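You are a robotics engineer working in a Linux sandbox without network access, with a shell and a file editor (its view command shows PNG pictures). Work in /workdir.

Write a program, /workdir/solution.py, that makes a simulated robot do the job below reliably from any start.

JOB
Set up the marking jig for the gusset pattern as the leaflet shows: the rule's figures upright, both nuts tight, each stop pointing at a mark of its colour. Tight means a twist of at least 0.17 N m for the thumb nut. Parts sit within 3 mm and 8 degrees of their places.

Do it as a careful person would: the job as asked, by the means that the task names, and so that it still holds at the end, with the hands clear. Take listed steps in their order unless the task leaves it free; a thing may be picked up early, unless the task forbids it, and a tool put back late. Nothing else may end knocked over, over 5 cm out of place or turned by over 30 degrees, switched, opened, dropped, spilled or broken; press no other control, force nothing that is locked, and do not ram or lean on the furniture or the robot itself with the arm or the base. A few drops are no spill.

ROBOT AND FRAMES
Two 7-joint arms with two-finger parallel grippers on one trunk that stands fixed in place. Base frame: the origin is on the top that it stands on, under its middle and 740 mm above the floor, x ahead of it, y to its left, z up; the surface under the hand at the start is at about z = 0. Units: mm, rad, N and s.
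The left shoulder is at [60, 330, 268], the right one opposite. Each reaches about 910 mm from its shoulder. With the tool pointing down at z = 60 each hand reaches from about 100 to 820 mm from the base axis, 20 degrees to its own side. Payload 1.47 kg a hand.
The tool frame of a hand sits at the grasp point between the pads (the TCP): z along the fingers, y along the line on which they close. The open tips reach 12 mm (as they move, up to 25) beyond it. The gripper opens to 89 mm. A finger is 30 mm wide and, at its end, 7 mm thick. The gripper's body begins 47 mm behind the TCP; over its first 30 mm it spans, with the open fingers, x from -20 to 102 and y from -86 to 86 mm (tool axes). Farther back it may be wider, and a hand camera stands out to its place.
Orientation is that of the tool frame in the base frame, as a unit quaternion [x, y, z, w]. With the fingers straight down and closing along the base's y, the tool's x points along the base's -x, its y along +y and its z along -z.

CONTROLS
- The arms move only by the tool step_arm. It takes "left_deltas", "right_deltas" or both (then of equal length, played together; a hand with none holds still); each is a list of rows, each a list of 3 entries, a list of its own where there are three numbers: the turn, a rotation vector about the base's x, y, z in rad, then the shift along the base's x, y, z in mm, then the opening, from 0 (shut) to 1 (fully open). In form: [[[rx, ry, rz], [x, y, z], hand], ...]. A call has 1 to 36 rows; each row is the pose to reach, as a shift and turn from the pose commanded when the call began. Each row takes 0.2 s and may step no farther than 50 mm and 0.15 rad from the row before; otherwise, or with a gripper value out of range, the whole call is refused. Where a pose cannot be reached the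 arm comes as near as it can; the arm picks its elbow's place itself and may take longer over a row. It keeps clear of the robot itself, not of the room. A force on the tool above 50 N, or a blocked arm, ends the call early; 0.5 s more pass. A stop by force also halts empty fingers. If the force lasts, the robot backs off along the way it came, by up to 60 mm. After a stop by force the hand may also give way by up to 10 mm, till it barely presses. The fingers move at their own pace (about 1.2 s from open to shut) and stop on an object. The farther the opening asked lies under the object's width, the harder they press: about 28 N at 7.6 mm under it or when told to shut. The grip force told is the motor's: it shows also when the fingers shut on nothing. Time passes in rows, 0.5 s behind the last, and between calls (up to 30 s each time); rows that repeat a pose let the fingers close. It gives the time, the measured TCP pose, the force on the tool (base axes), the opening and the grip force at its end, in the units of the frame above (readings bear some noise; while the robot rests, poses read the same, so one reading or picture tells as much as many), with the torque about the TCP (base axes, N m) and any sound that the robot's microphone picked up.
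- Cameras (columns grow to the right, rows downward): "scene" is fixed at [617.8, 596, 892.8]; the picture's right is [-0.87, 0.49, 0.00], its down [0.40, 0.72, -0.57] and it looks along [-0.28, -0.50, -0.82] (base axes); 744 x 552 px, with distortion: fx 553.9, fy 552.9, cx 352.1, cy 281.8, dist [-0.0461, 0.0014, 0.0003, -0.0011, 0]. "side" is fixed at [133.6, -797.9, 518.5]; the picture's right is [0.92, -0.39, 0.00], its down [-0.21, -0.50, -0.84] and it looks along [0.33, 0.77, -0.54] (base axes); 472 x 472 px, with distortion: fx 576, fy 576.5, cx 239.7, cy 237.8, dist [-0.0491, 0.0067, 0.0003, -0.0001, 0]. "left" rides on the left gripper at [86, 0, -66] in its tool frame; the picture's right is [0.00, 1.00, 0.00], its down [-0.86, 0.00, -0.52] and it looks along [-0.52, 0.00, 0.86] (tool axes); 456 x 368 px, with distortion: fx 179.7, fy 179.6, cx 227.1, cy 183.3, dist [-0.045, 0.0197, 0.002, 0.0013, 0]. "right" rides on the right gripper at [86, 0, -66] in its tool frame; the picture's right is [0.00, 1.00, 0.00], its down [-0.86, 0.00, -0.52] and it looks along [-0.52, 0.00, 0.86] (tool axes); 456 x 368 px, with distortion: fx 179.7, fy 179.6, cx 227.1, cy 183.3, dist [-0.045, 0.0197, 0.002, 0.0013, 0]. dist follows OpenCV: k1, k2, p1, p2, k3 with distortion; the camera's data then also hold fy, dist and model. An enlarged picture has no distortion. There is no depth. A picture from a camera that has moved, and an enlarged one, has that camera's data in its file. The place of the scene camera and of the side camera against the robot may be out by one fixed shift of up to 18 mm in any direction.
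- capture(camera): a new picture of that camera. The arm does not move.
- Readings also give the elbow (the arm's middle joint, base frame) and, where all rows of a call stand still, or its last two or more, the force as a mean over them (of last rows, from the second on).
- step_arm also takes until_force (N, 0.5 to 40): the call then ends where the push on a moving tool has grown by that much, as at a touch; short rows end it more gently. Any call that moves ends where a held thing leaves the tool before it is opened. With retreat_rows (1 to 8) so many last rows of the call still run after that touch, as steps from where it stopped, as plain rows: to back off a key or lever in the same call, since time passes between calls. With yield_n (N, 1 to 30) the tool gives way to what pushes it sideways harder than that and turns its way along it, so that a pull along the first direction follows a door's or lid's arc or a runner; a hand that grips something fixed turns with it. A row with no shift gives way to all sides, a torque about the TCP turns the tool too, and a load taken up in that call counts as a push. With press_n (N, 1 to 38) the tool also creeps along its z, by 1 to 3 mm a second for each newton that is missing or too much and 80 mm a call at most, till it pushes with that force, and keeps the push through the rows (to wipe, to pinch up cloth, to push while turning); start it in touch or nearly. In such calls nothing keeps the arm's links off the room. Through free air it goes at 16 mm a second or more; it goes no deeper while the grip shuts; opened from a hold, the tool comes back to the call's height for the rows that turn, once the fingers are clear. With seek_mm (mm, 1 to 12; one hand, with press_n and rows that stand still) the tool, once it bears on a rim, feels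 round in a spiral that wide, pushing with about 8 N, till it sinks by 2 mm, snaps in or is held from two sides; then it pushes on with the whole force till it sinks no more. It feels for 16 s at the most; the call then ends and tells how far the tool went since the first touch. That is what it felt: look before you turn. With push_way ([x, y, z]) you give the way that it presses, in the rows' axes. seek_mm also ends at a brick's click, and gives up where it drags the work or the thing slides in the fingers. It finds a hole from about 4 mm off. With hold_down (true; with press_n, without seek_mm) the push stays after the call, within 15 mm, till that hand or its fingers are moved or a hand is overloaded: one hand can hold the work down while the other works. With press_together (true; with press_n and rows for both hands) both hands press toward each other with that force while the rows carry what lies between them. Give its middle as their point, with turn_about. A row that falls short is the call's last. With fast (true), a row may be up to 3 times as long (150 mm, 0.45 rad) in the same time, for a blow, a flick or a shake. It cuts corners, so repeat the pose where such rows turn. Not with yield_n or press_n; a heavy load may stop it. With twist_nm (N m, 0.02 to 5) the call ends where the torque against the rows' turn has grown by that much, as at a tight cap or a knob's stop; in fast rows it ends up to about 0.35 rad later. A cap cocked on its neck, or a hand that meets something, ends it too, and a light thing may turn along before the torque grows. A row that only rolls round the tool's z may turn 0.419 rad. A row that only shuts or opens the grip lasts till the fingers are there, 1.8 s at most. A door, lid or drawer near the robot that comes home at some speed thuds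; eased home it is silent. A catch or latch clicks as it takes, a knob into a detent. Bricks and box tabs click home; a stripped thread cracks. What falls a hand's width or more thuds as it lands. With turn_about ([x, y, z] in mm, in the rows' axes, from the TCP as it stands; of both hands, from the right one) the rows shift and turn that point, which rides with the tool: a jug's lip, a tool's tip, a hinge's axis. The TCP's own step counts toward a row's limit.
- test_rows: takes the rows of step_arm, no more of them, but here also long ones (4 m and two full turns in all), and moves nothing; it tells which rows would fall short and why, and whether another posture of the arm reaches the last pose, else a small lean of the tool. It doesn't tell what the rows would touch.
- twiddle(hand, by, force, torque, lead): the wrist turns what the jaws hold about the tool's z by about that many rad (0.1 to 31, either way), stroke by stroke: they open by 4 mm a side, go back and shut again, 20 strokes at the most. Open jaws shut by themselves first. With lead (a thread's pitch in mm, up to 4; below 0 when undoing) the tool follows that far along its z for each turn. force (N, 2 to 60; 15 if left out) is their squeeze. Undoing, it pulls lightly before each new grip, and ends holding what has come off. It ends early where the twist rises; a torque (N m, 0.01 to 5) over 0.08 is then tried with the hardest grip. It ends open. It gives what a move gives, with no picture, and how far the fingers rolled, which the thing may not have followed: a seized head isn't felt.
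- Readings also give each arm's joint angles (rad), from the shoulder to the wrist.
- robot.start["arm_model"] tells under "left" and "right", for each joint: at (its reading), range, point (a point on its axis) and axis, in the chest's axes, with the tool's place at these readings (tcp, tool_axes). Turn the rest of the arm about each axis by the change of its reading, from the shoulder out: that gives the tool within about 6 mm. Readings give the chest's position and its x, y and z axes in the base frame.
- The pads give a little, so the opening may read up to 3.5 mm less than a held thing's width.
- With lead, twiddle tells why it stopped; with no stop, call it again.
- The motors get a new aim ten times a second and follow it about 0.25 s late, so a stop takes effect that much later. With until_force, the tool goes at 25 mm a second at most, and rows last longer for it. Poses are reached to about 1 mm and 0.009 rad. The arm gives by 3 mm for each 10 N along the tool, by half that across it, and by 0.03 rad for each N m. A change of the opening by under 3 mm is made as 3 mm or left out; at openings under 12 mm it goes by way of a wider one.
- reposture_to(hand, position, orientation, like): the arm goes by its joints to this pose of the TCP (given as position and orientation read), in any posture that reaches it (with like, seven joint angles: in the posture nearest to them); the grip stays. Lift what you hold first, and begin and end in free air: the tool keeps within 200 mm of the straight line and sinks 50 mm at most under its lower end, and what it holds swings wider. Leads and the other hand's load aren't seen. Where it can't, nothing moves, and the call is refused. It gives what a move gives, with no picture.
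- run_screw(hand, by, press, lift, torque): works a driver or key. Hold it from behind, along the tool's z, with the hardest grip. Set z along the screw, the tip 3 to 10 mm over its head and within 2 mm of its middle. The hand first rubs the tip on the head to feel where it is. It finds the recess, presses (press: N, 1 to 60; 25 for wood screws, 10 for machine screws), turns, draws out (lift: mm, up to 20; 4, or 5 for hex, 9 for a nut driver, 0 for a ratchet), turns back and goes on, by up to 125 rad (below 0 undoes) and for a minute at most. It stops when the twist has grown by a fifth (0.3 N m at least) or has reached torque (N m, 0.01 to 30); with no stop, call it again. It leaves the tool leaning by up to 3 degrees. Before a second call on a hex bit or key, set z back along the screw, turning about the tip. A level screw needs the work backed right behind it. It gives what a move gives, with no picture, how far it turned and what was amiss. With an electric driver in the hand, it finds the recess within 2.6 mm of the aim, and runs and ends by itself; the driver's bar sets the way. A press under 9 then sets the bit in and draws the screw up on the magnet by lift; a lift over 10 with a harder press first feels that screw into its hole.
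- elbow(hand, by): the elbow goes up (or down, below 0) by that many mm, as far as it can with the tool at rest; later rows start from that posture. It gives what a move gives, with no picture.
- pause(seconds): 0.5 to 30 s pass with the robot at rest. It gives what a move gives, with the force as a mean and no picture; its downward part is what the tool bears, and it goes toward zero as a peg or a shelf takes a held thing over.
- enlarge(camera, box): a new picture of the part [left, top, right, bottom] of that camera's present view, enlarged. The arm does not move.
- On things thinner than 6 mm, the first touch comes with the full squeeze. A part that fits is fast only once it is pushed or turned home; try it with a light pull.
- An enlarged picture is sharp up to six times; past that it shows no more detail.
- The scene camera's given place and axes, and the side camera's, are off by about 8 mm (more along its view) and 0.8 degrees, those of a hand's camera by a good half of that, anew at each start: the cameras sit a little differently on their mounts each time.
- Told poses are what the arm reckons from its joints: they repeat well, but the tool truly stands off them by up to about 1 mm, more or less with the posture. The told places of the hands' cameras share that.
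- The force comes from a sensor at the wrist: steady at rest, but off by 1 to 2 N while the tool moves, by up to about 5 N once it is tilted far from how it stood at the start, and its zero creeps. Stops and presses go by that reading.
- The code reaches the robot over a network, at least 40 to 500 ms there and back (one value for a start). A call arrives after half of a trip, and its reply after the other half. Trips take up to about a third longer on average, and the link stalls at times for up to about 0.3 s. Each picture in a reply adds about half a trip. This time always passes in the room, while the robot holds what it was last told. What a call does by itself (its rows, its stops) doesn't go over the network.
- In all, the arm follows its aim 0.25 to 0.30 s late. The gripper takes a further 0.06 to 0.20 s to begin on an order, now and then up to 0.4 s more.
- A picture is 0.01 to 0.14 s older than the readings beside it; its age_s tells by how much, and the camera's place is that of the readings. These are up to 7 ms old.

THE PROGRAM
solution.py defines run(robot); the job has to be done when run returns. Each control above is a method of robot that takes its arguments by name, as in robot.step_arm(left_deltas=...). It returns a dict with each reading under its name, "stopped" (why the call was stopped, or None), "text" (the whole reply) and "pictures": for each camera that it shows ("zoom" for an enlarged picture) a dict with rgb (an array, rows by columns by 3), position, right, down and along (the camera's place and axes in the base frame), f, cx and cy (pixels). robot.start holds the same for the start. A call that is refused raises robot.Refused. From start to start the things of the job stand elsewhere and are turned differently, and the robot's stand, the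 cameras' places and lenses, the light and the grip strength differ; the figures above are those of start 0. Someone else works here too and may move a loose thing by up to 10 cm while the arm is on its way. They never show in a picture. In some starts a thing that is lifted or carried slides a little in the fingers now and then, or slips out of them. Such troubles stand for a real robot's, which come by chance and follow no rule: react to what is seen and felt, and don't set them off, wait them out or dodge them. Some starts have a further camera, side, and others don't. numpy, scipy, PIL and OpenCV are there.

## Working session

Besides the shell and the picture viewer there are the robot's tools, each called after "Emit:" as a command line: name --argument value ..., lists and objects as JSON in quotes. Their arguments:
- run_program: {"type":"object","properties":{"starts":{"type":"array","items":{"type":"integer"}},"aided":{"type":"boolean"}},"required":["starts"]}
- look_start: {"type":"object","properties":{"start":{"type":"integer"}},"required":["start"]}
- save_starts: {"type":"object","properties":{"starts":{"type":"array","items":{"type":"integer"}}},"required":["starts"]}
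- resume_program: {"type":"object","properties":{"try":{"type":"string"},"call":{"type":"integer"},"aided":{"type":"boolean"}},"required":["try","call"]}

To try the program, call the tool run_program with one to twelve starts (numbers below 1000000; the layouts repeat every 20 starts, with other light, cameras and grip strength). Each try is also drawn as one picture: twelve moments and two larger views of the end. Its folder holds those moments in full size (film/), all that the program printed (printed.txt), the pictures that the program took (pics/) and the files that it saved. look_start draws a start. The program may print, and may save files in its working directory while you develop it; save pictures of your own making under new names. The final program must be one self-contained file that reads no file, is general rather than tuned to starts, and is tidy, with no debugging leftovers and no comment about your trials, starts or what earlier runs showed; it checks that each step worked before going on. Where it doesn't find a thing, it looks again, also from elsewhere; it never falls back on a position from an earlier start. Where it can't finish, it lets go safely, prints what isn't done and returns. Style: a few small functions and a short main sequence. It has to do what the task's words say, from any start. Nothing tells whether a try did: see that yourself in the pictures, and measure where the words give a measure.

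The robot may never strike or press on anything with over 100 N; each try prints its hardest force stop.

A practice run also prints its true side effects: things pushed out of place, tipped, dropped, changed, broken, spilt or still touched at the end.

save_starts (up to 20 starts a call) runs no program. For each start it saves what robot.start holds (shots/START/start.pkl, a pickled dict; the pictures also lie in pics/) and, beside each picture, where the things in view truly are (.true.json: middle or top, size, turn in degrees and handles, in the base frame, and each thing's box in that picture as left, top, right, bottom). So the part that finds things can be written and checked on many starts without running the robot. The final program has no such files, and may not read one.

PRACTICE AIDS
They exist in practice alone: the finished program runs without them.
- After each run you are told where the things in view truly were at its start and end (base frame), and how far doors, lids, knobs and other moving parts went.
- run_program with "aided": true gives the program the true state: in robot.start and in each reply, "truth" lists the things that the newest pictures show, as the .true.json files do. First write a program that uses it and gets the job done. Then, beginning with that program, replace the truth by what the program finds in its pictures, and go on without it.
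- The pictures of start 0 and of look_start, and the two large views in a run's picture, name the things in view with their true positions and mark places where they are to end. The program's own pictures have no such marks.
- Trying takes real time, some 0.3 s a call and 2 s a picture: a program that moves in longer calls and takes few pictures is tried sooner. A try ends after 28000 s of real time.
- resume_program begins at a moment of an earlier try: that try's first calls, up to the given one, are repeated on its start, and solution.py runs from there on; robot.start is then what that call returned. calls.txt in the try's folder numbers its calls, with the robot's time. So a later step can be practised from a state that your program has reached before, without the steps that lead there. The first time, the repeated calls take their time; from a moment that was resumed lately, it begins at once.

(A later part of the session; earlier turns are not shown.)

```bash
cd /workdir; cat src/g_plan.py src/z_dev.py; cat /tmp/g.sh /tmp/v.py /tmp/r1.py /tmp/head.py /tmp/sub.py
```

```text
# ---------------------------------------------------------------- choosing how to move a part

@dataclass(eq=False)
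class Grasp:
    """The tool's pose in a part's frame, the part's width there, and the opening to come and go with."""
    pose: np.ndarray
    width: float
    opening: float
    cost: float

    @property
    def hand(self):
        return hand_shape(self.opening, self.width + 5)


@functools.cache
def ways_to_hold(kind):
    """For each direction from which the fingers can take the kind by a waist, its grasps, the firmest first."""
    ways = []
    for middle, half, axis, cost in kind.waists:
        closing, u, v = np.roll(np.eye(3), -axis, 0)
        width, tip = 2 * half[axis], fingertip(2 * half[axis])
        face = middle + np.array([a * u + b * v for a, b in itertools.product(np.linspace(-0.9, 0.9, 10), repeat=2)]) * half
        for angle, sign in itertools.product(np.radians(range(0, 360, 10)), (1, -1) if kind.likeness == 1 else (1,)):
            z, grasps = np.cos(angle) * u + np.sin(angle) * v, []
            extent = abs(z) @ half
            for depth, side in itertools.product(np.arange(extent + 1.5, 3.4 - extent, -max(1.5, extent / 7)), (0, -6, 6, -12, 12)):
                T = frame(middle + z * (depth - tip), sign * closing, z) @ pose((side, 0, 0))
                local = apply(inv(T), face)
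                cover = np.mean((abs(local[:, 0]) < 15) & (abs(local[:, 2] - tip + 20) < 20))
                if cover > 0.25 and width < 75:
                    firmness = cost + 2.5 * (1 - cover) ** 2 + 0.02 * abs(side) + 0.01 * (extent - depth)
                    grasps += [Grasp(T, width, width + play, firmness + extra) for play, extra in ((11, 0), (6, 0.6))]
            if grasps:
                ways.append(sorted(grasps, key=lambda grasp: grasp.cost))
    return ways


def lookout(tool):
    """Where the hand waits and looks before it goes to this pose."""
    return lifted(backed(tool, 55), 60)


class Stance:
    """A way of holding a part at one pose, and what that costs in strain and in lack of room."""

    def __init__(self, part, way, T, space, cost, place=None):
        self.part, self.way, self.pose, self.space, self.cost, self.place = part, way, T, space, cost, place
        self.tool, self.strains, self.squeezes = T @ way[0].pose, {}, {}

    def strain(self, arm):
        if arm not in self.strains:
            cost = strain(arm, self.tool, self.space) + 0.1 * arm.parked
            self.strains[arm] = max(cost, strain(arm, lookout(self.tool), self.space)) if cost < np.inf else cost
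        return self.strains[arm]

    def likeness(self, other):
        """1 for stances in which the tool stands the same, down to 0 for those that differ much."""
        same_place = norm(self.tool[:3, 3] - other.tool[:3, 3]) < 60
        return same_place * max(0, (self.tool[:3, :3] * other.tool[:3, :3]).sum() - 2)

    def tightness(self, grasp):
        if grasp not in self.squeezes:
            tool, least = lifted(self.pose, self.part.kind.drop) @ grasp.pose, 3.5
            for T in (tool, backed(tool, 12), backed(tool, 35), lifted(tool, 20), lookout(tool)):
                least = self.space.clearance(grasp.hand, T, least, 0.7) if least > 0.7 else least
            self.squeezes[grasp] = 0.3 * (3.5 - least) ** 2 if least > 0.7 else np.inf
        return self.squeezes[grasp]


@dataclass
class Leg:
    """One move of a part by one hand."""
    arm: Arm
    grasp: Grasp
    take: Stance
    give: Stance


def uprightness(up):
    """0 for a part that stands upright, 1 for one that lies, 2 for one that is upside down."""
    return round(np.arccos(np.clip(up[2], -1, 1)) / (np.pi / 2))


def resting_poses(bench, part, next_arm):
    """Costs and poses for putting the part aside on clear bench, where the next arm can take it up."""
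    spots = PLAN[::10, ::10][(bench.top & np.roll(bench.top, 40, 1) & np.roll(bench.top, -40, 1))[::10, ::10]] * (1, 1, 0.3)
    room = np.min([t.shape.distance(apply(inv(t.pose), spots)) for t in bench.things()[1:]], 0)
    costs = np.where(room > part.shape.radius + 12, (np.maximum(0, 130 - room) / 70) ** 2, np.inf)
    costs += norm(spots - part.centre, axis=1) / 600
    costs += np.maximum(0, 260 - spots[:, 0]) / 50
    for arm in (bench.handiest_arm(part.centre), next_arm):
        costs += np.maximum(0, abs(arm.distance_to(spots) - 400) - 70) / 80
    found, before = [], uprightness(part.pose[2])
    while len(found) < 48 * len(part.kind.rests) and costs.min() < np.inf:
        spot, cost = spots[costs.argmin()], costs.min() + 3.5 + 3 * part.moves
        costs[norm(spots - spot, axis=1) < 110] = np.inf
        for up, yaw in itertools.product(part.kind.rests, np.radians(range(0, 360, 30))):
            R = flat(0, 0, 0, yaw) @ standing_on(up)
            T = shifted(R, (*(spot - apply(R, part.shape.centre))[:2], -apply(R, part.shape.corners)[:, 2].min()))
            inward = max(0, apply(R, Z if uprightness(up) < 2 else -Y) @ unit((next_arm.chain.shoulder - spot) * (1, 1, 0)))
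            no_gain = (3 + 3 * before + 5 * part.moves) * (uprightness(up) >= before)
            found.append((cost + 3 * uprightness(up) + no_gain + inward, T, None))
    return found


def pairings(bench, part, ends, doubt):
    """Stances for taking the part and for giving it up at one of the ends, paired, with the cost of their leaning."""
    kind, crowded, free = part.kind, Space(bench.things()), Space(bench.things(part))
    ups, steepest = np.reshape([T[2, :3] for _, T, _ in ends], (-1, 3)), max(kind.lean, 62)
    for way in ways_to_hold(kind):
        tool, takes, gives = way[0].pose, [], []
        for T in (part.pose @ turn for turn in kind.turns):
            if lean_of(T @ tool) < steepest:
                cost = 1.2 * (lean_of(T @ tool) / 45) ** 2 + doubt * bench.chance.random()
                takes.append(Stance(part, way, T, crowded, cost))
        for cost, T, place in itertools.compress(ends, (ups @ tool[:3, 2] < -np.cos(np.radians(steepest))) & bool(takes)):
            lean, camera_down = lean_of(T @ tool), max(0, -(T @ tool)[2, 0])
            if place is None:
                gives.append(Stance(part, way, T, free, cost + (lean / 45) ** 2))
            elif lean <= kind.lean:
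                gives.append(Stance(part, way, T, free, cost + 2 * (lean / 45) ** 2 + 1.5 * camera_down, place))
        yield from ((take.cost + give.cost, take, give) for take in takes for give in gives)


def cheapest(pairs, arms, refused):
    """The leg that costs least; it costs more to stand as an arm was already found not to get."""
    best, least = None, np.inf
    for (base, take, give), arm in itertools.product(pairs, arms):
        if base >= least:
            break
        for stance in (take, give):
            base += stance.strain(arm) + 3 * sum(map(stance.likeness, refused[arm])) if base < least else 0
        for grasp in take.way:
            cost = base + grasp.cost
            if cost >= least:
                break
            for stance in (take, give):
                cost += stance.tightness(grasp) if cost < least else 0
            if cost < least:
                best, least = Leg(arm, grasp, take, give), cost
    return best


def out_of_reach(bench, leg):
    """The stance that the arm can't get to along a free way, if there is one."""
    arm, part = leg.arm, leg.take.part
    take, give = leg.take.pose @ leg.grasp.pose, leg.give.pose @ leg.grasp.pose
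    make_way(bench, arm)
    arm.asked, taking = leg.grasp.opening, [backed(take, 35), take]
    if not way_to(bench, arm, lookout(take), taking):
        return leg.take
    start, end = lifted(take, RISE), lifted(give, part.kind.entry + HOVER)
    carries = routes(bench, arm, start, end, arm.chain.twist_to(arm.chain.solve(take), end), part, inv(leg.grasp.pose))
    if not any(way_to(bench, arm, lookout(take), taking + rows + [give, lookout(give)]) for rows in itertools.islice(carries, 3)):
        return leg.give
    return None


def choose_leg(bench, jobs, doubt):
    """The best leg for one of the jobs, each a part with its possible ends; None if there is none."""
    pairs = sorted((pair for part, ends in jobs for pair in pairings(bench, part, ends, doubt)), key=first)
    refused = {arm: [] for arm in bench.arms}
    for _ in range(20):
        leg = cheapest(pairs, bench.arms, refused)
        stance = leg and out_of_reach(bench, leg)
        if not stance:
            return leg
        stance.strains[leg.arm] = np.inf
        refused[leg.arm].append(stance)


def plan_move(bench, kind, place, doubt):
    """A leg that fits a part of this kind, or makes that easier: by turning it, passing it on or clearing its neighbour."""
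    goal, parts = bench.jig.pose @ place, bench.loose(kind)
    next_arm = bench.handiest_arm(goal[:3, 3])
    seats = [(0, goal @ turn, place @ turn) for turn in kind.turns]
    leg = choose_leg(bench, [(part, seats + resting_poses(bench, part, next_arm)) for part in parts], doubt)
    if not leg:
        def distance(other):
            return min(norm(other.centre - point) for point in [goal[:3, 3]] + [part.centre for part in parts])
        for other in sorted((p for p in bench.parts if p.place is None and p not in parts and distance(p) < 130), key=distance):
            leg = leg or choose_leg(bench, [(other, resting_poses(bench, other, next_arm))], doubt)
    if not leg:
        raise Trouble(f"no grasp reaches the {kind.name}")
    return leg




# ================================================================ DEV ONLY
import pickle as _pk, time as _tm, traceback as _tb
_F = open("dev.txt", "w", buffering=1); _LOG = []; _S = {"n": 0, "t": 0, "truth": [], "bench": None}
def _say(*a): print(f"[{_S['n']:4d} {_S['t']:6.0f}]", *a, file=_F)
class _Spy:
    def __init__(s, r): s.r, s.start, s.Refused = r, r.start, r.Refused
    def __getattr__(s, name):
        def call(**k):
            _S["n"] += 1
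            try: r = getattr(s.r, name)(**k)
            except s.r.Refused as e: _say("REFUSED", name, str(e)[:200]); raise
            _S["t"] = r.get("time_s", _S["t"])
            if r.get("truth"): _S["truth"] = r["truth"]
            side = k.get("hand") or ("left" if "left_deltas" in k else "right")
            if r.get("stopped") or r.get("sound") or r.get("sounds"):
                _say("   stop", name, side, str(r.get("stopped"))[:110], r.get(side + "_position"), r.get(side + "_contact_force"), r.get("sound") or r.get("sounds") or "")
            if name == "test_rows":
                for key in r:
                    if "fall short" in key: _say("   test", key[:5], len(k[side + "_deltas"]), str(r[key])[:130])
            return r
        return call
def _p(T): return f"{T[:3, 3].round(1)} yaw{np.degrees(yaw_of(T)):.1f} up{np.degrees(np.arccos(T[2, 2].clip(-1, 1))):.1f}"
def _tr(kind, T):
    c = apply(T, kind.shape.centre); w = kind.name.split()
    ts = [t for t in _S["truth"] if all(x in t["name"] for x in w)]
    if not ts: return ""
    t = min(ts, key=lambda t: norm(c - t["centre"])); e = c - t["centre"]
    return f"| err {e.round(1)} tyaw {t['yaw']} ttilt {t.get('tilt')}" if norm(e) < 30 else "| no truth near"
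def _vs(views): return [dict(id=v.id, f=v.f, centre=v.centre, tool=v.tool, mount=v.mount, opening=v.opening, grey=v.grey) for v in views]
def _os(others): return [(o.kind.name if o.kind else [k for k, v in globals().items() if v is o.shape][0], o.pose) for o in others]
def _wrap(name, after=None, before=None, owner=None):
    f = getattr(owner, name) if owner else globals()[name]
    def g(*a, **k):
        if before: before(*a, **k)
        t = _tm.process_time()
        try: r = f(*a, **k)
        except Trouble as e:
            if not getattr(e, "said", 0): e.said = 1; _say("TROUBLE in", name, e)
            raise
        if after: after(r, _tm.process_time() - t, *a, **k)
        return r
    setattr(owner, name, g) if owner else globals().__setitem__(name, g)
_wrap("picture", lambda v, dt, *a: setattr(v, "id", _S["n"]), owner=Arm)
_depth = [0]
def _refit(r, dt, kind, T, views, others, spread, axes=None):
    if _depth[0]: return
    _LOG.append(("refit", _S["n"], kind.name, T, _vs(views), _os(others), spread, axes, r))
    _say(f"   see {kind.name} m{r[0]:.2f} d{(r[1][:3, 3] - T[:3, 3]).round(1)} a{gap(T, r[1])[1]:.1f} {_p(r[1])}", _tr(kind, r[1]))
_wrap("refit", _refit)
def _locate(r, dt, kind, place, views, others, hint=None):
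    _depth[0] = 0; _LOG.append(("locate", _S["n"], kind.name, place, _vs(views), _os(others), hint, r))
    _say(f"   locate {kind.name} at {place.round()} m{r[0]:.2f} {_p(r[1])} {dt:.1f}s", _tr(kind, r[1]))
_wrap("locate", _locate, lambda *a: _depth.__setitem__(0, 1))
def _leg(leg, dt, *a):
    g = leg.grasp
    _say(f"LEG {leg.take.part.kind.name} {leg.arm.side} from {_p(leg.take.pose)} w{g.width:.1f}/{g.opening:.0f} gc{g.cost:.1f} lean{lean_of(leg.take.pose @ g.pose):.0f}>{lean_of(leg.give.pose @ g.pose):.0f} str {leg.take.strain(leg.arm):.1f} {leg.give.strain(leg.arm):.1f} tight {leg.take.tightness(g):.1f} {leg.give.tightness(g):.1f}", "SEAT" if leg.give.place is not None else "REST", _p(leg.give.pose), f"{dt:.1f}s")
_wrap("plan_move", _leg)
def _state(b): return [(o.kind.name if o.kind else None, o.pose, o.place) for o in b.things()]
_wrap("choose_leg", None, lambda b, *a: _LOG.append(("state", _S["n"], _state(b), b.top)))
_wrap("feel", lambda r, dt, arm, goal, *a: r > 0.01 and _say(f"   feel short {r:.1f} at {arm.pose[:3, 3].round(1)} F{arm.reading('contact_force')}"), owner=Arm)
_wrap("play", lambda r, dt, arm, poses, **k: not r and not k and _say(f"   PLAY failed {arm.side} {np.round(gap(arm.pose, poses[-1]), 1)} q{arm.reading('joint angles').round(2)}"), owner=Arm)
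_wrap("grip", lambda r, dt, arm, w: _say(f"   grip {w:.1f} -> {arm.opening} {arm.reading('gripper_force')}N F{arm.reading('contact_force')} at {arm.pose[:3, 3].round(1)} q{arm.reading('joint angles').round(1)}"), owner=Arm)
_wrap("raise_elbow", lambda r, dt, arm: _say(f"   elbow {arm.side} q{arm.reading('joint angles').round(1)} {arm.reading('elbow')}"), owner=Arm)
_wrap("stroke", lambda r, dt, arm, *a: _say(f"   stroke {a[1]:.1f} {r} z{arm.pose[2, 3]:.1f}"), owner=Arm)
_wrap("set_camera", lambda r, dt, b, arm, *a: _say("camera", arm.side, r, _p(b.jig.pose), (inv(MOUNT) @ arm.mount)[:3, 3].round(1)))
_wrap("move_jig", None, lambda b, T: _say(f"   jig d{(T[:3, 3] - b.jig.pose[:3, 3]).round(1)} a{gap(T, b.jig.pose)[1]:.2f}"), owner=Bench)
_wrap("search", lambda r, dt, b, *a: _say("searched; missing", [k.name for k in b.missing()], "leaflet", _p(b.leaflet.pose), "trays", [_p(t.pose) for t in b.trays]))
_wrap("put_in_place", lambda r, dt, b, kind, place: _say(f"PLACED {kind.name} off {offset(kind, r.pose, b.jig.pose @ place):.1f}"))
_wrap("read_marks", lambda r, dt, b: _say("marks", {k.name: (v / 25.4 + 6).round() for k, v in r.items()}))
_wrap("plan_strokes", lambda r, dt, *a: _say("STROKES", r[0].side, round(r[2], 2)))
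_wrap("disturbed", lambda r, dt, b: _say("disturbed", [p.kind.name for p in r]))
for _n in ("take", "deliver", "move", "tighten", "go", "look_from", "survey", "recheck"): _wrap(_n)
_run = run
def run(robot):
    _LOG.append(("start", {k: v for k, v in robot.start.items() if k not in ("truth",)}))
    try: _run(_Spy(robot))
    except Exception: _say(_tb.format_exc()); raise
    finally: _pk.dump(_LOG, open("log.pkl", "wb"))
#!/bin/bash
# g.sh RUN START FROM TO  -> condensed dev.txt between call numbers
awk -v a=$3 -v b=$4 '{n=substr($0,2,4)+0; if(n>=a&&n<=b)print}' /workdir/runs/$1_start$2/dev.txt | sed -E 's/stop step_arm (left|right) stopped in row ([0-9]+) \((left|right) hand\): the force on the tool changed by as much as was asked; the commanded pose now ?l?i? ?/touch r\2 /; s/ +/ /g; s/\[ /[/g; s/ttilt/tt/; s/\| no truth near//' | cut -c1-${5:-190}
# v.py RUN:START:CALL ...  -> draws the last view of the refit/locate logged at that call (raw + overlay + colour classes)
exec(open('/tmp/r1.py').read().rsplit("if __name__",1)[0])
from PIL import Image
_L={}
def log(run,n):
    if (run,n) not in _L: _L[run,n]=pickle.load(open(f'/workdir/runs/{run}_start{n}/log.pkl','rb'))
    return _L[run,n]
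import glob
@functools.cache
def files(run,n):
    d=f'/workdir/runs/{run}_start{n}'
    ids=[int(l.split()[0]) for l in open(d+'/calls.txt') if 'enlarge' in l]
    return dict(zip(ids,sorted(glob.glob(d+'/pics/*_zoom.png'),key=lambda f:int(os.path.basename(f).split('_')[0]))))
def view(run,n,m):
    rgb=np.array(Image.open(files(run,n)[m["id"]]).convert('RGB'))
    v=View(dict(rgb=rgb,f=m['f'],cx=m['centre'][0],cy=m['centre'][1]),m['tool'],m['mount'],m['opening'],m['grey']); v.id=m['id']; return v
def others(os_): return [Thing(KK[k].shape,T,KK[k]) if k in KK else Thing(globals()[k],T) for k,T in os_]
PAL=dict(table=(70,90,130),pale=(200,200,200),cream=(255,245,190),wood=(170,130,90),dark=(30,30,30),brown=(100,50,20),red=(255,0,0),gold=(255,200,0),blue=(0,0,255),green=(0,200,0))
def classes(v): return np.array([PAL[n] for n in NAMES],'u1')[v.shades]
def entry(run,n,c,k=0): return [e for e in log(run,n) if e[0] in('refit','locate') and e[1]==c][k]
if __name__=='__main__':
    ims=[]
    for a in sys.argv[1:]:
        run,n,c,*k=a.split(':'); e=entry(run,int(n),int(c),int(k[0]) if k else 0)
        for m in e[4][-(int(k[1]) if len(k)>1 else 1):]:
            v=view(run,int(n),m); ims+=[draw(v,[(KK[e[2]].shape,e[-1][1])],f'{n}:{c} {e[-1][0]:.2f}'),classes(v)]
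    sheet(ims,4,0.8)
exec(open('/tmp/ds.py').read())
KK={k.name:k for k in KINDS}
class Mock:
    class Refused(Exception): pass
    def __init__(s,n): s.start=pickle.load(open(f'/workdir/shots/{n}/start.pkl','rb'))
def bench_at(run,n,call):
    LOG=pickle.load(open(f'/workdir/runs/{run}_start{n}/log.pkl','rb'))
    st=[e for e in LOG if e[0]=='state' and e[1]<=call][-1]
    b=Bench(Mock(n%20 if not os.path.exists(f'/workdir/shots/{n}') else n)); s=st[2]; b.top=st[3]
    b.jig=Thing(JIG,s[2][1]); b.leaflet=Thing(LEAFLET,s[3][1]); b.trays=[Thing(LEFT_TRAY,s[4][1]),Thing(RIGHT_TRAY,s[5][1])]
    b.parts=[Thing(KK[k].shape,T,KK[k],pl) for k,T,pl in s[6:]]
    return b,LOG
if __name__=='__main__':
    b,LOG=bench_at('015',0,717)
    v=[e for e in LOG if e[0]=='refit'][-1][4][-1]
    arm=b.arms[0]; arm.pose=v['tool']; print(arm.pose.round(2))
    arm.reply=dict(arm.reply); arm.reply['left_joint angles']=[1.9,.5,-.9,2.1,.6,.6,.3]
    goal=pointing_down(290,600,280,np.radians(230))
    tw=arm.chain.twist_to(arm.reading('joint angles'),goal); print(tw)
    space=Space(b.things()); hand=hand_shape(90)
    for T in [arm.pose,goal]+rows_between(lifted(arm.pose,100),goal,48,tw):
        print(T[:3,3].round(),round(space.clearance(hand,T,30),1),round(space.clearance(WRIST,arm.wrist(T),30),1),round((arm.distance_to(apply(T,(0,0,-250)))-200)/4,1))
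# experiment harness: resume with the bench restored from a run's log
import os, pickle
exec("".join(open('/workdir/src/'+f).read() for f in sorted(os.listdir('/workdir/src')) if f.endswith('.py')))
_full_run=run
KK={k.name:k for k in KINDS}
def restore(robot,run_,n,call):
    import json
    LOG=pickle.load(open(f'/workdir/runs/{run_}_start{n}/log.pkl','rb'))
    s0=[e for e in LOG if e[0]=='start']
    s0=s0[0][1] if s0 else pickle.load(open(f'/workdir/shots/{n%20}/start.pkl','rb'))
    spy=_Spy(robot); now=dict(robot.start); spy.start=s0; _S['n']=call
    b=Bench(spy); st=[e for e in LOG if e[0]=='state' and e[1]<=call][-1]; s=st[2]; b.top=st[3]
    b.jig=Thing(JIG,s[2][1]); b.leaflet=Thing(LEAFLET,s[3][1]); b.trays=[Thing(LEFT_TRAY,s[4][1]),Thing(RIGHT_TRAY,s[5][1])]
    b.parts=[Thing(KK[k].shape,T,KK[k],pl) for k,T,pl in s[6:]]
    vs=[m for e in LOG if e[0]=='locate' for m in e[4]]
    for arm in b.arms:
        m=max(vs,key=lambda m:m['tool'][1,3]*arm.outward); arm.mount,arm.grey=m['mount'],m['grey']
        arm.settle(); arm.asked=min(arm.opening,OPEN); arm.parked=abs(arm.pose[1,3])>590 and arm.pose[2,3]>270
    return b
def true(name): return [(t['centre'],t['yaw'],t.get('tilt')) for t in _S['truth'] if name in t['name']]
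def run(robot):
    try: experiment(robot)
    except Exception: _say(_tb.format_exc()); raise
    finally: _pk.dump(_LOG, open("log.pkl", "wb"))
def sub(f,a,b):
    f='/workdir/src/'+f
    s=open(f).read(); assert s.count(a)==1,(f,a,s.count(a)); open(f,'w').write(s.replace(a,b))
```

```bash
cd /workdir; grep -n "TROUBLE\|LEG\|PLACED" runs/016_start3/dev.txt | cut -c1-220 | tail -50
```

```text
30:[ 142    219] LEG rule left from [337.6 522.8  20.6] yaw-0.1 up0.0 w30.0/41 gc-0.0 lean0>0 str 0.2 0.5 tight 0.3 0.1 SEAT [363.7 281.4  20. ] yaw2.5 up0.0 0.4s
46:[ 166    255] PLACED rule off 0.9
47:[ 168    255] LEG nut left from [407.8 462.6  12.5] yaw-72.9 up0.0 w24.0/35 gc0.0 lean0>0 str 0.0 0.1 tight 0.3 0.0 REST [284.  80.   0.] yaw60.0 up0.0 1.9s
58:[ 195    305] LEG nut right from [284.9  79.    0. ] yaw-105.0 up1.9 w24.0/35 gc-0.0 lean2>0 str 0.1 0.1 tight 0.3 0.0 SEAT [194.7 274.   28.1] yaw167.4 up0.1 0.7s
70:[ 216    339] PLACED nut off 0.6
100:[ 293    633] LEG nut left from [501.8 431.9  11.5] yaw-28.8 up90.0 w24.0/35 gc-0.0 lean0>0 str 0.1 0.1 tight 0.3 0.0 REST [327.5 106.   12. ] yaw60.0 up90.0 2.3s
110:[ 314    664] LEG nut left from [328.3 106.9  12.1] yaw100.8 up88.8 w24.0/35 gc1.5 lean29>60 str 0.0 1.8 tight 0.3 1.1 REST [264.  60.   0.] yaw30.0 up0.0 6.9s
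120:[ 335    702] LEG nut left from [2.634e+02 6.020e+01 2.000e-01] yaw-165.1 up2.0 w24.0/35 gc-0.0 lean2>0 str 0.1 0.0 tight 0.3 0.0 SEAT [529.7 288.7  29.2] yaw-177.5 up0.1 0.7s
132:[ 356    737] PLACED nut off 0.5
157:[ 420    996] LEG fence left from [317.7 462.9  21.1] yaw-90.1 up0.0 w55.5/66 gc0.8 lean20>20 str 0.0 0.9 tight 0.3 0.0 SEAT [200.6 211.5  19.1] yaw-177.7 up0.1 1.1s
169:[ 441   1030] PLACED fence off 1.0
170:[ 443   1030] LEG pattern left from [337.4 600.9  21.2] yaw-0.2 up0.0 w58.0/69 gc-0.0 lean0>0 str 0.0 0.3 tight 0.0 0.3 SEAT [364.7 234.9  20.1] yaw2.4 up0.1 0.3s
186:[ 467   1065] PLACED pattern off 0.8
201:[ 492   1078] LEG red stop right from [337.2 -55.4  19.1] yaw179.5 up0.0 w19.5/30 gc0.0 lean0>0 str 0.4 0.1 tight 0.5 0.0 SEAT [234.9 304.8  19.8] yaw2.4 up0.1 1.8s
211:[ 512   1118] PLACED red stop off 0.3
212:[ 514   1118] LEG red stop right from [ 524.6 -204.7    8. ] yaw55.0 up90.0 w19.5/30 gc1.3 lean30>60 str 0.0 0.9 tight 0.9 0.0 REST [281.7  76.1  12. ] yaw150.0 up0.0 10.0s
220:[ 534   1161] LEG red stop right from [281.8  76.   11.9] yaw149.8 up0.8 w19.5/30 gc0.0 lean1>0 str 0.0 0.2 tight 0.5 0.0 SEAT [310.3 308.   20.1] yaw2.5 up0.1 0.6s
232:[ 555   1194] PLACED red stop off 0.4
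234:[ 563   1216] LEG red stop left from [427.6 -29.6  15.3] yaw71.2 up90.0 w28.5/40 gc2.6 lean50>40 str 0.7 0.1 tight 2.3 1.8 REST [284.   84.5  12. ] yaw0.0 up0.0 10.6s
239:[ 570   1231] TROUBLE in take the fingers don't get around the red stop
245:[ 599   1286] LEG red stop left from [426.7 -29.5  15.9] yaw-178.7 up90.0 w28.5/40 gc2.6 lean50>40 str 0.7 0.1 tight 1.7 1.8 REST [284.   84.5  12. ] yaw0.0 up0.0 9.4s
248:[ 604   1298] TROUBLE in take something is in the way of the red stop
254:[ 633   1352] LEG red stop left from [426.6 -29.4  15.6] yaw138.5 up90.0 w28.5/40 gc2.6 lean50>40 str 0.7 0.1 tight 2.0 1.8 REST [284.   84.5  12. ] yaw0.0 up0.0 9.6s
259:[ 640   1367] TROUBLE in take the fingers don't get around the red stop
265:[ 669   1423] LEG red stop left from [426.5 -29.4  15.4] yaw126.0 up90.0 w28.5/40 gc2.6 lean50>40 str 0.7 0.1 tight 2.3 1.8 REST [284.   84.5  12. ] yaw0.0 up0.0 11.6s
270:[ 676   1437] TROUBLE in take the fingers don't get around the red stop
276:[ 705   1491] LEG red stop left from [426.4 -29.3  15.5] yaw-145.5 up90.0 w28.5/40 gc2.6 lean50>40 str 0.8 0.1 tight 2.3 1.8 REST [284.   84.5  12. ] yaw0.0 up0.0 9.7s
281:[ 712   1506] TROUBLE in take the fingers don't get around the red stop
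286:[ 735   1536] LEG red stop right from [425.9 -29.3  15.3] yaw139.0 up90.0 w28.5/40 gc2.6 lean30>30 str 0.0 0.0 tight 1.9 0.0 REST [282.   85.6   7.8] yaw60.0 up90.0 33.4s
290:[ 742   1583] TROUBLE in take the fingers missed the red stop
295:[ 765   1637] LEG red stop left from [426.1 -31.3  15.6] yaw58.1 up90.0 w28.5/40 gc2.6 lean50>40 str 0.8 0.1 tight 2.1 1.8 REST [284.   84.5  12. ] yaw0.0 up0.0 17.2s
300:[ 772   1652] TROUBLE in take the fingers don't get around the red stop
306:[ 801   1708] LEG red stop left from [426.2 -31.4  15.9] yaw-126.6 up90.0 w28.5/40 gc2.6 lean50>40 str 0.7 0.1 tight 1.9 1.8 REST [284.   84.5  12. ] yaw0.0 up0.0 12.3s
311:[ 808   1723] TROUBLE in take the fingers don't get around the red stop
317:[ 837   1785] LEG red stop left from [425.7 -31.4  15.7] yaw66.4 up90.0 w28.5/40 gc2.6 lean50>40 str 0.7 0.1 tight 1.9 1.8 REST [284.   84.5  12. ] yaw0.0 up0.0 16.8s
322:[ 844   1800] TROUBLE in take the fingers don't get around the red stop
328:[ 873   1856] LEG red stop left from [425.  -31.2  15.8] yaw-72.7 up90.0 w28.5/40 gc2.6 lean50>40 str 0.8 0.1 tight 1.9 1.8 REST [284.   84.5  12. ] yaw0.0 up0.0 11.9s
332:[ 880   1871] TROUBLE in take the fingers missed the red stop
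338:[ 909   1922] LEG red stop left from [428.9 -34.9  15.5] yaw176.5 up90.0 w28.5/40 gc2.6 lean50>40 str 0.6 0.1 tight 0.3 1.8 REST [284.   84.5  12. ] yaw0.0 up0.0 5.8s
342:[ 916   1938] TROUBLE in take the fingers missed the red stop
348:[ 945   1986] LEG red stop left from [435.5 -37.9  15.5] yaw178.8 up90.0 w19.5/30 gc1.7 lean40>50 str 0.4 0.1 tight 0.3 0.0 REST [284.   84.5  12. ] yaw0.0 up0.0 3.8s
359:[ 966   2020] TROUBLE in put_in_place the red stop could not be fitted
```

```bash
cd /workdir; ls runs/016_start3 runs/016_start3/film | head -50; cat /tmp/ds.py | head -60
```

```text
runs/016_start3:
calls.txt
dev.txt
film
film.png
log.pkl
pics
printed.txt
solution.py

runs/016_start3/film:
00_0s.png
01_60s.png
02_104s.png
03_206s.png
04_319s.png
05_460s.png
06_718s.png
07_943s.png
08_1165s.png
09_1438s.png
10_1695s.png
11_2032s.png
import sys,pickle,os,time
for f in sorted(os.listdir('/workdir/src')):
    if f.endswith('.py') and f[0]<'z' and not f.startswith('y_'): exec(compile(open('/workdir/src/'+f).read(),'/workdir/src/'+f,'exec'))
NS=[0,2,3,4,5,6,7,8,10,11,14,18]
R=np.radians
def mk(p):
    v=View(dict(rgb=p['rgb'],f=p['f'],cx=p['cx'],cy=p['cy']),p['tool'],p['mount'],p['opening'],p.get('grey')); v.tag,v.hand=p['tag'],p['hand']; return v
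def load(n,run='009'):
    L=[mk(p) for p in pickle.load(open(f'/workdir/runs/{run}_start{n}/log.pkl','rb'))]
    try: th=pickle.load(open(f'/workdir/runs/{run}_start{n}/truth.pkl','rb'))
    except Exception: th=None
    return L,th
def sel(L,tag,hand=None): return [v for v in L if v.tag==tag and hand in(None,v.hand)]
def tpose(th,name):
    t=[t for t in th if name in t['name']][0]; return flat(*t['centre'][:2],0,R(t['yaw']))
def sheet(ims,cols=4,scale=1,out='/tmp/m.png'):
    h=max(i.shape[0] for i in ims); w=max(i.shape[1] for i in ims)
    ims=[cv2.copyMakeBorder(i,0,h-i.shape[0],0,w-i.shape[1],0) for i in ims]
    ims=ims+[np.zeros_like(ims[0])]*(-len(ims)%cols)
    o=np.vstack([np.hstack(ims[k:k+cols]) for k in range(0,len(ims),cols)])[...,::-1]
    cv2.imwrite(out,cv2.resize(o,None,fx=scale,fy=scale,interpolation=cv2.INTER_AREA))
def draw(v,items,text='',im=None):
    im=v.rgb.copy() if im is None else im
    for sh,T in items:
        idx,_=sh.visible(apply(inv(T),v.eye))
        for u in v.project(apply(T,sh.points[idx])).clip(-9,999): cv2.circle(im,tuple(np.round(u).astype(int).tolist()),1,(0,255,255),-1)
    cv2.putText(im,text,(4,18),0,0.6,(255,255,0),2)
    return im
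def calload(n):
    L,th=load(n); CAL=pickle.load(open('/tmp/CAL.pkl','rb'))
    for v in L: v.mount=CAL[n,v.hand][1]
    for h in('left','right'):
        g=grey_of(sel(L,'survey',h))
        for v in L:
            if v.hand==h: v.grey=g
    return L,th,CAL[n,'left'][0]
def ortho(v,F,xs,ys,z,S):
    U,V=np.meshgrid(np.arange(xs[0],xs[1],1/S),np.arange(ys[1],ys[0],-1/S)); px=v.project(apply(F,np.dstack([U,V,np.full_like(U,z)]))).astype('f4')
    return cv2.remap(v.rgb,px[...,0],px[...,1],cv2.INTER_CUBIC)
def grid(im,xs,ys,S,st=20):
    im=im.copy()
    for k in range(-400,401,st):
        c=(255,0,0) if k%100==0 else (0,255,255)
        for m in range(-400,401,st):
            cv2.circle(im,(int((k-xs[0])*S),int((ys[1]-m)*S)),2 if k%100==0 and m%100==0 else 1,(255,0,0) if k%100==0 or m%100==0 else (0,255,255),-1)
    return im
from scipy.spatial import cKDTree
class O:
    kind=None
    def __init__(s,shape,pose): s.shape,s.pose=shape,pose
def shapefit(make,g,keys,items,spread,reaches=(3,2,1.5,1,1,.7,.7),gs=1.5):
    for r in reaches:
        sh=make(g); tree=cKDTree(sh.points); dP=[]
        for k in keys:
            s2=make({**g,k:g[k]+.01}); j=cKDTree(np.c_[s2.points,abs(s2.tangents)]).query(np.c_[sh.points,abs(sh.tangents)])[1]
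            d=(s2.points[j]-sh.points)/.01; d[norm(d,axis=1)>3]=0; dP.append(d)
        H=np.eye(len(keys))/gs**2; b=np.zeros(len(keys))
        for it in items:
            it[0]=T=fit(sh,it[0],it[1],spread,it[2],reaches=(r,r)); rows=[]
            A=np.eye(4); A[:3,3]=apply(T,sh.centre)
```

```bash
cd /workdir; /tmp/g.sh 016 3 556 680; python /tmp/v.py 016:3:566:0:1 016:3:568:0:1 2>&1 | tail -3
```

```text
[561 1216] elbow left q[-0.3 -0.5 -0.5 2.3 -0.2 1.3 0.2] [-34. 322.9 550.1]
[563 1216] LEG red stop left from [427.6 -29.6 15.3] yaw71.2 up90.0 w28.5/40 gc2.6 lean50>40 str 0.7 0.1 tight 2.3 1.8 REST [284. 84.5 12. ] yaw0.0 up0.0 10.6s
[566 1223] see red stop m0.87 d[1.3 -1.1 0.3] a0.1 [428.9 -30.7 15.6] yaw41.4 up90.0 | err [1.9 -0.8 0.6] tyaw -14.0 tt 90
[568 1226] see red stop m0.86 d[-0.1 -0. -0.1] a0.2 [428.8 -30.7 15.5] yaw25.1 up89.8 | err [1.8 -0.9 0.5] tyaw -14.0 tt 90
[569 1230] touch r14 [404.2, -39.9, 43.6] [1.2, 1.8, -0.9] 
[570 1231] feel short 9.0 at [404. -40.2 43.8] F[1.1 2. -0.4]
[570 1231] TROUBLE in take the fingers don't get around the red stop
[571 1232] grip 39.5 -> 39.6 0.5N F[1.2 2.1 -0.4] at [404. -40.2 43.8] q[-0.9 -0.9 2. 2.3 -0.3 0.2 1.8]
[579 1247] elbow right q[-0.3 -0.5 -0.5 2.3 -0.2 1.3 0.2] [-35. -324. 550.]
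[591 1261] locate red stop at [426. -36. 15.] m0.82 [426.7 -29.5 15.9] yaw-178.7 up90.0 1.6s | err [0.7 0.3 0.9] tyaw -14.0 tt 90
[591 1261] searched; missing [] leaflet [578. 198. 0.] yaw0.0 up0.0 trays ['[338. 541.3 0. ] yaw-0.2 up0.0', '[3.641e+02 -8.950e+01 2.000e-01] yaw10.5 up0.0']
[597 1286] elbow left q[-0.3 -0.5 -0.5 2.3 -0.2 1.3 0.2] [-35.2 324.1 550. ]
[599 1286] LEG red stop left from [426.7 -29.5 15.9] yaw-178.7 up90.0 w28.5/40 gc2.6 lean50>40 str 0.7 0.1 tight 1.7 1.8 REST [284. 84.5 12. ] yaw0.0 up0.0 9.4s
[602 1292] see red stop m0.86 d[1.1 -1.1 0.3] a0.1 [427.8 -30.7 16.1] yaw7.0 up90.0 | err [1.8 -0.8 1.1] tyaw -14.0 tt 90
[604 1298] feel short 4.2 at [380.9 -43.3 61.5] F[-0.4 1.2 -1.4]
[604 1298] TROUBLE in take something is in the way of the red stop
[605 1299] grip 39.5 -> 39.2 0.1N F[-0.4 1.3 -1.6] at [380.9 -43.3 61.5] q[-0.8 -0.9 2. 2.4 -0.3 0.3 1.8]
[613 1313] elbow right q[-0.3 -0.5 -0.5 2.3 -0.2 1.3 0.2] [-35.1 -324.1 550. ]
[625 1328] locate red stop at [425. -36. 16.] m0.83 [426.6 -29.4 15.6] yaw138.5 up90.0 1.1s | err [0.6 0.5 0.6] tyaw -14.0 tt 90
[625 1328] searched; missing [] leaflet [578. 198. 0.] yaw0.0 up0.0 trays ['[338. 541.3 0. ] yaw-0.2 up0.0', '[3.642e+02 -8.970e+01 2.000e-01] yaw10.5 up0.1']
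[631 1352] elbow left q[-0.3 -0.5 -0.5 2.3 -0.2 1.3 0.2] [-34.9 323. 549.9]
[633 1352] LEG red stop left from [426.6 -29.4 15.6] yaw138.5 up90.0 w28.5/40 gc2.6 lean50>40 str 0.7 0.1 tight 2.0 1.8 REST [284. 84.5 12. ] yaw0.0 up0.0 9.6s
[636 1358] see red stop m0.87 d[1.1 -1.4 0.3] a0.0 [427.8 -30.8 15.9] yaw26.1 up90.0 | err [1.8 -0.9 0.9] tyaw -14.0 tt 90
[638 1362] see red stop m0.87 d[-0. -0.1 -0.1] a0.1 [427.7 -30.9 15.7] yaw39.4 up89.9 | err [1.7 -1. 0.8] tyaw -14.0 tt 90
[639 1366] touch r13 [401.8, -40.6, 45.2] [-0.2, 1.5, -1.3] 
[640 1367] feel short 10.4 at [401.8 -40.6 45.2] F[-0.2 1.5 -1. ]
[640 1367] TROUBLE in take the fingers don't get around the red stop
[641 1368] grip 39.5 -> 39.2 0.0N F[-0.4 1.4 -1. ] at [401.8 -40.6 45.2] q[-0.9 -0.9 2. 2.3 -0.3 0.2 1.8]
[649 1382] elbow right q[-0.3 -0.5 -0.5 2.3 -0.2 1.3 0.2] [-35.2 -324. 550.1]
[661 1396] locate red stop at [425. -36. 16.] m0.83 [426.5 -29.4 15.4] yaw126.0 up90.0 1.2s | err [0.5 0.4 0.4] tyaw -14.0 tt 90
[661 1396] searched; missing [] leaflet [578. 198. 0.] yaw0.0 up0.0 trays ['[338. 541.3 0. ] yaw-0.2 up0.0', '[3.64e+02 -8.97e+01 3.00e-01] yaw10.5 up0.1']
[667 1423] elbow left q[-0.3 -0.5 -0.5 2.3 -0.2 1.3 0.2] [-34. 323.1 550. ]
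[669 1423] LEG red stop left from [426.5 -29.4 15.4] yaw126.0 up90.0 w28.5/40 gc2.6 lean50>40 str 0.7 0.1 tight 2.3 1.8 REST [284. 84.5 12. ] yaw0.0 up0.0 11.6s
[672 1429] see red stop m0.86 d[1.1 -0.9 0.3] a0.1 [427.6 -30.3 15.7] yaw52.5 up90.0 | err [1.6 -0.5 0.7] tyaw -14.0 tt 90
[674 1433] see red stop m0.86 d[0.1 -0.2 -0.4] a0.1 [427.7 -30.5 15.3] yaw81.5 up90.0 | err [1.7 -0.7 0.3] tyaw -14.0 tt 90
[675 1436] touch r10 [398.0, -41.1, 48.2] [-0.1, 1.7, -0.8] 
[676 1437] feel short 15.8 at [397.8 -41.3 48.3] F[-0.1 1.8 -0.8]
[676 1437] TROUBLE in take the fingers don't get around the red stop
[677 1438] grip 39.5 -> 39.2 0.1N F[0.1 1.7 -0.8] at [397.8 -41.3 48.3] q[-0.9 -0.9 2. 2.3 -0.3 0.2 1.8]
```

```bash
cd /workdir; export OMP_NUM_THREADS=1; python /tmp/v.py 016:3:566:0:1 016:3:568:0:1 016:3:591:0:3 2>&1 | tail -3; python - <<'E'
from PIL import Image
a=Image.open('/tmp/m.png'); print(a.size)
E
```

```text
(1459, 895)
```

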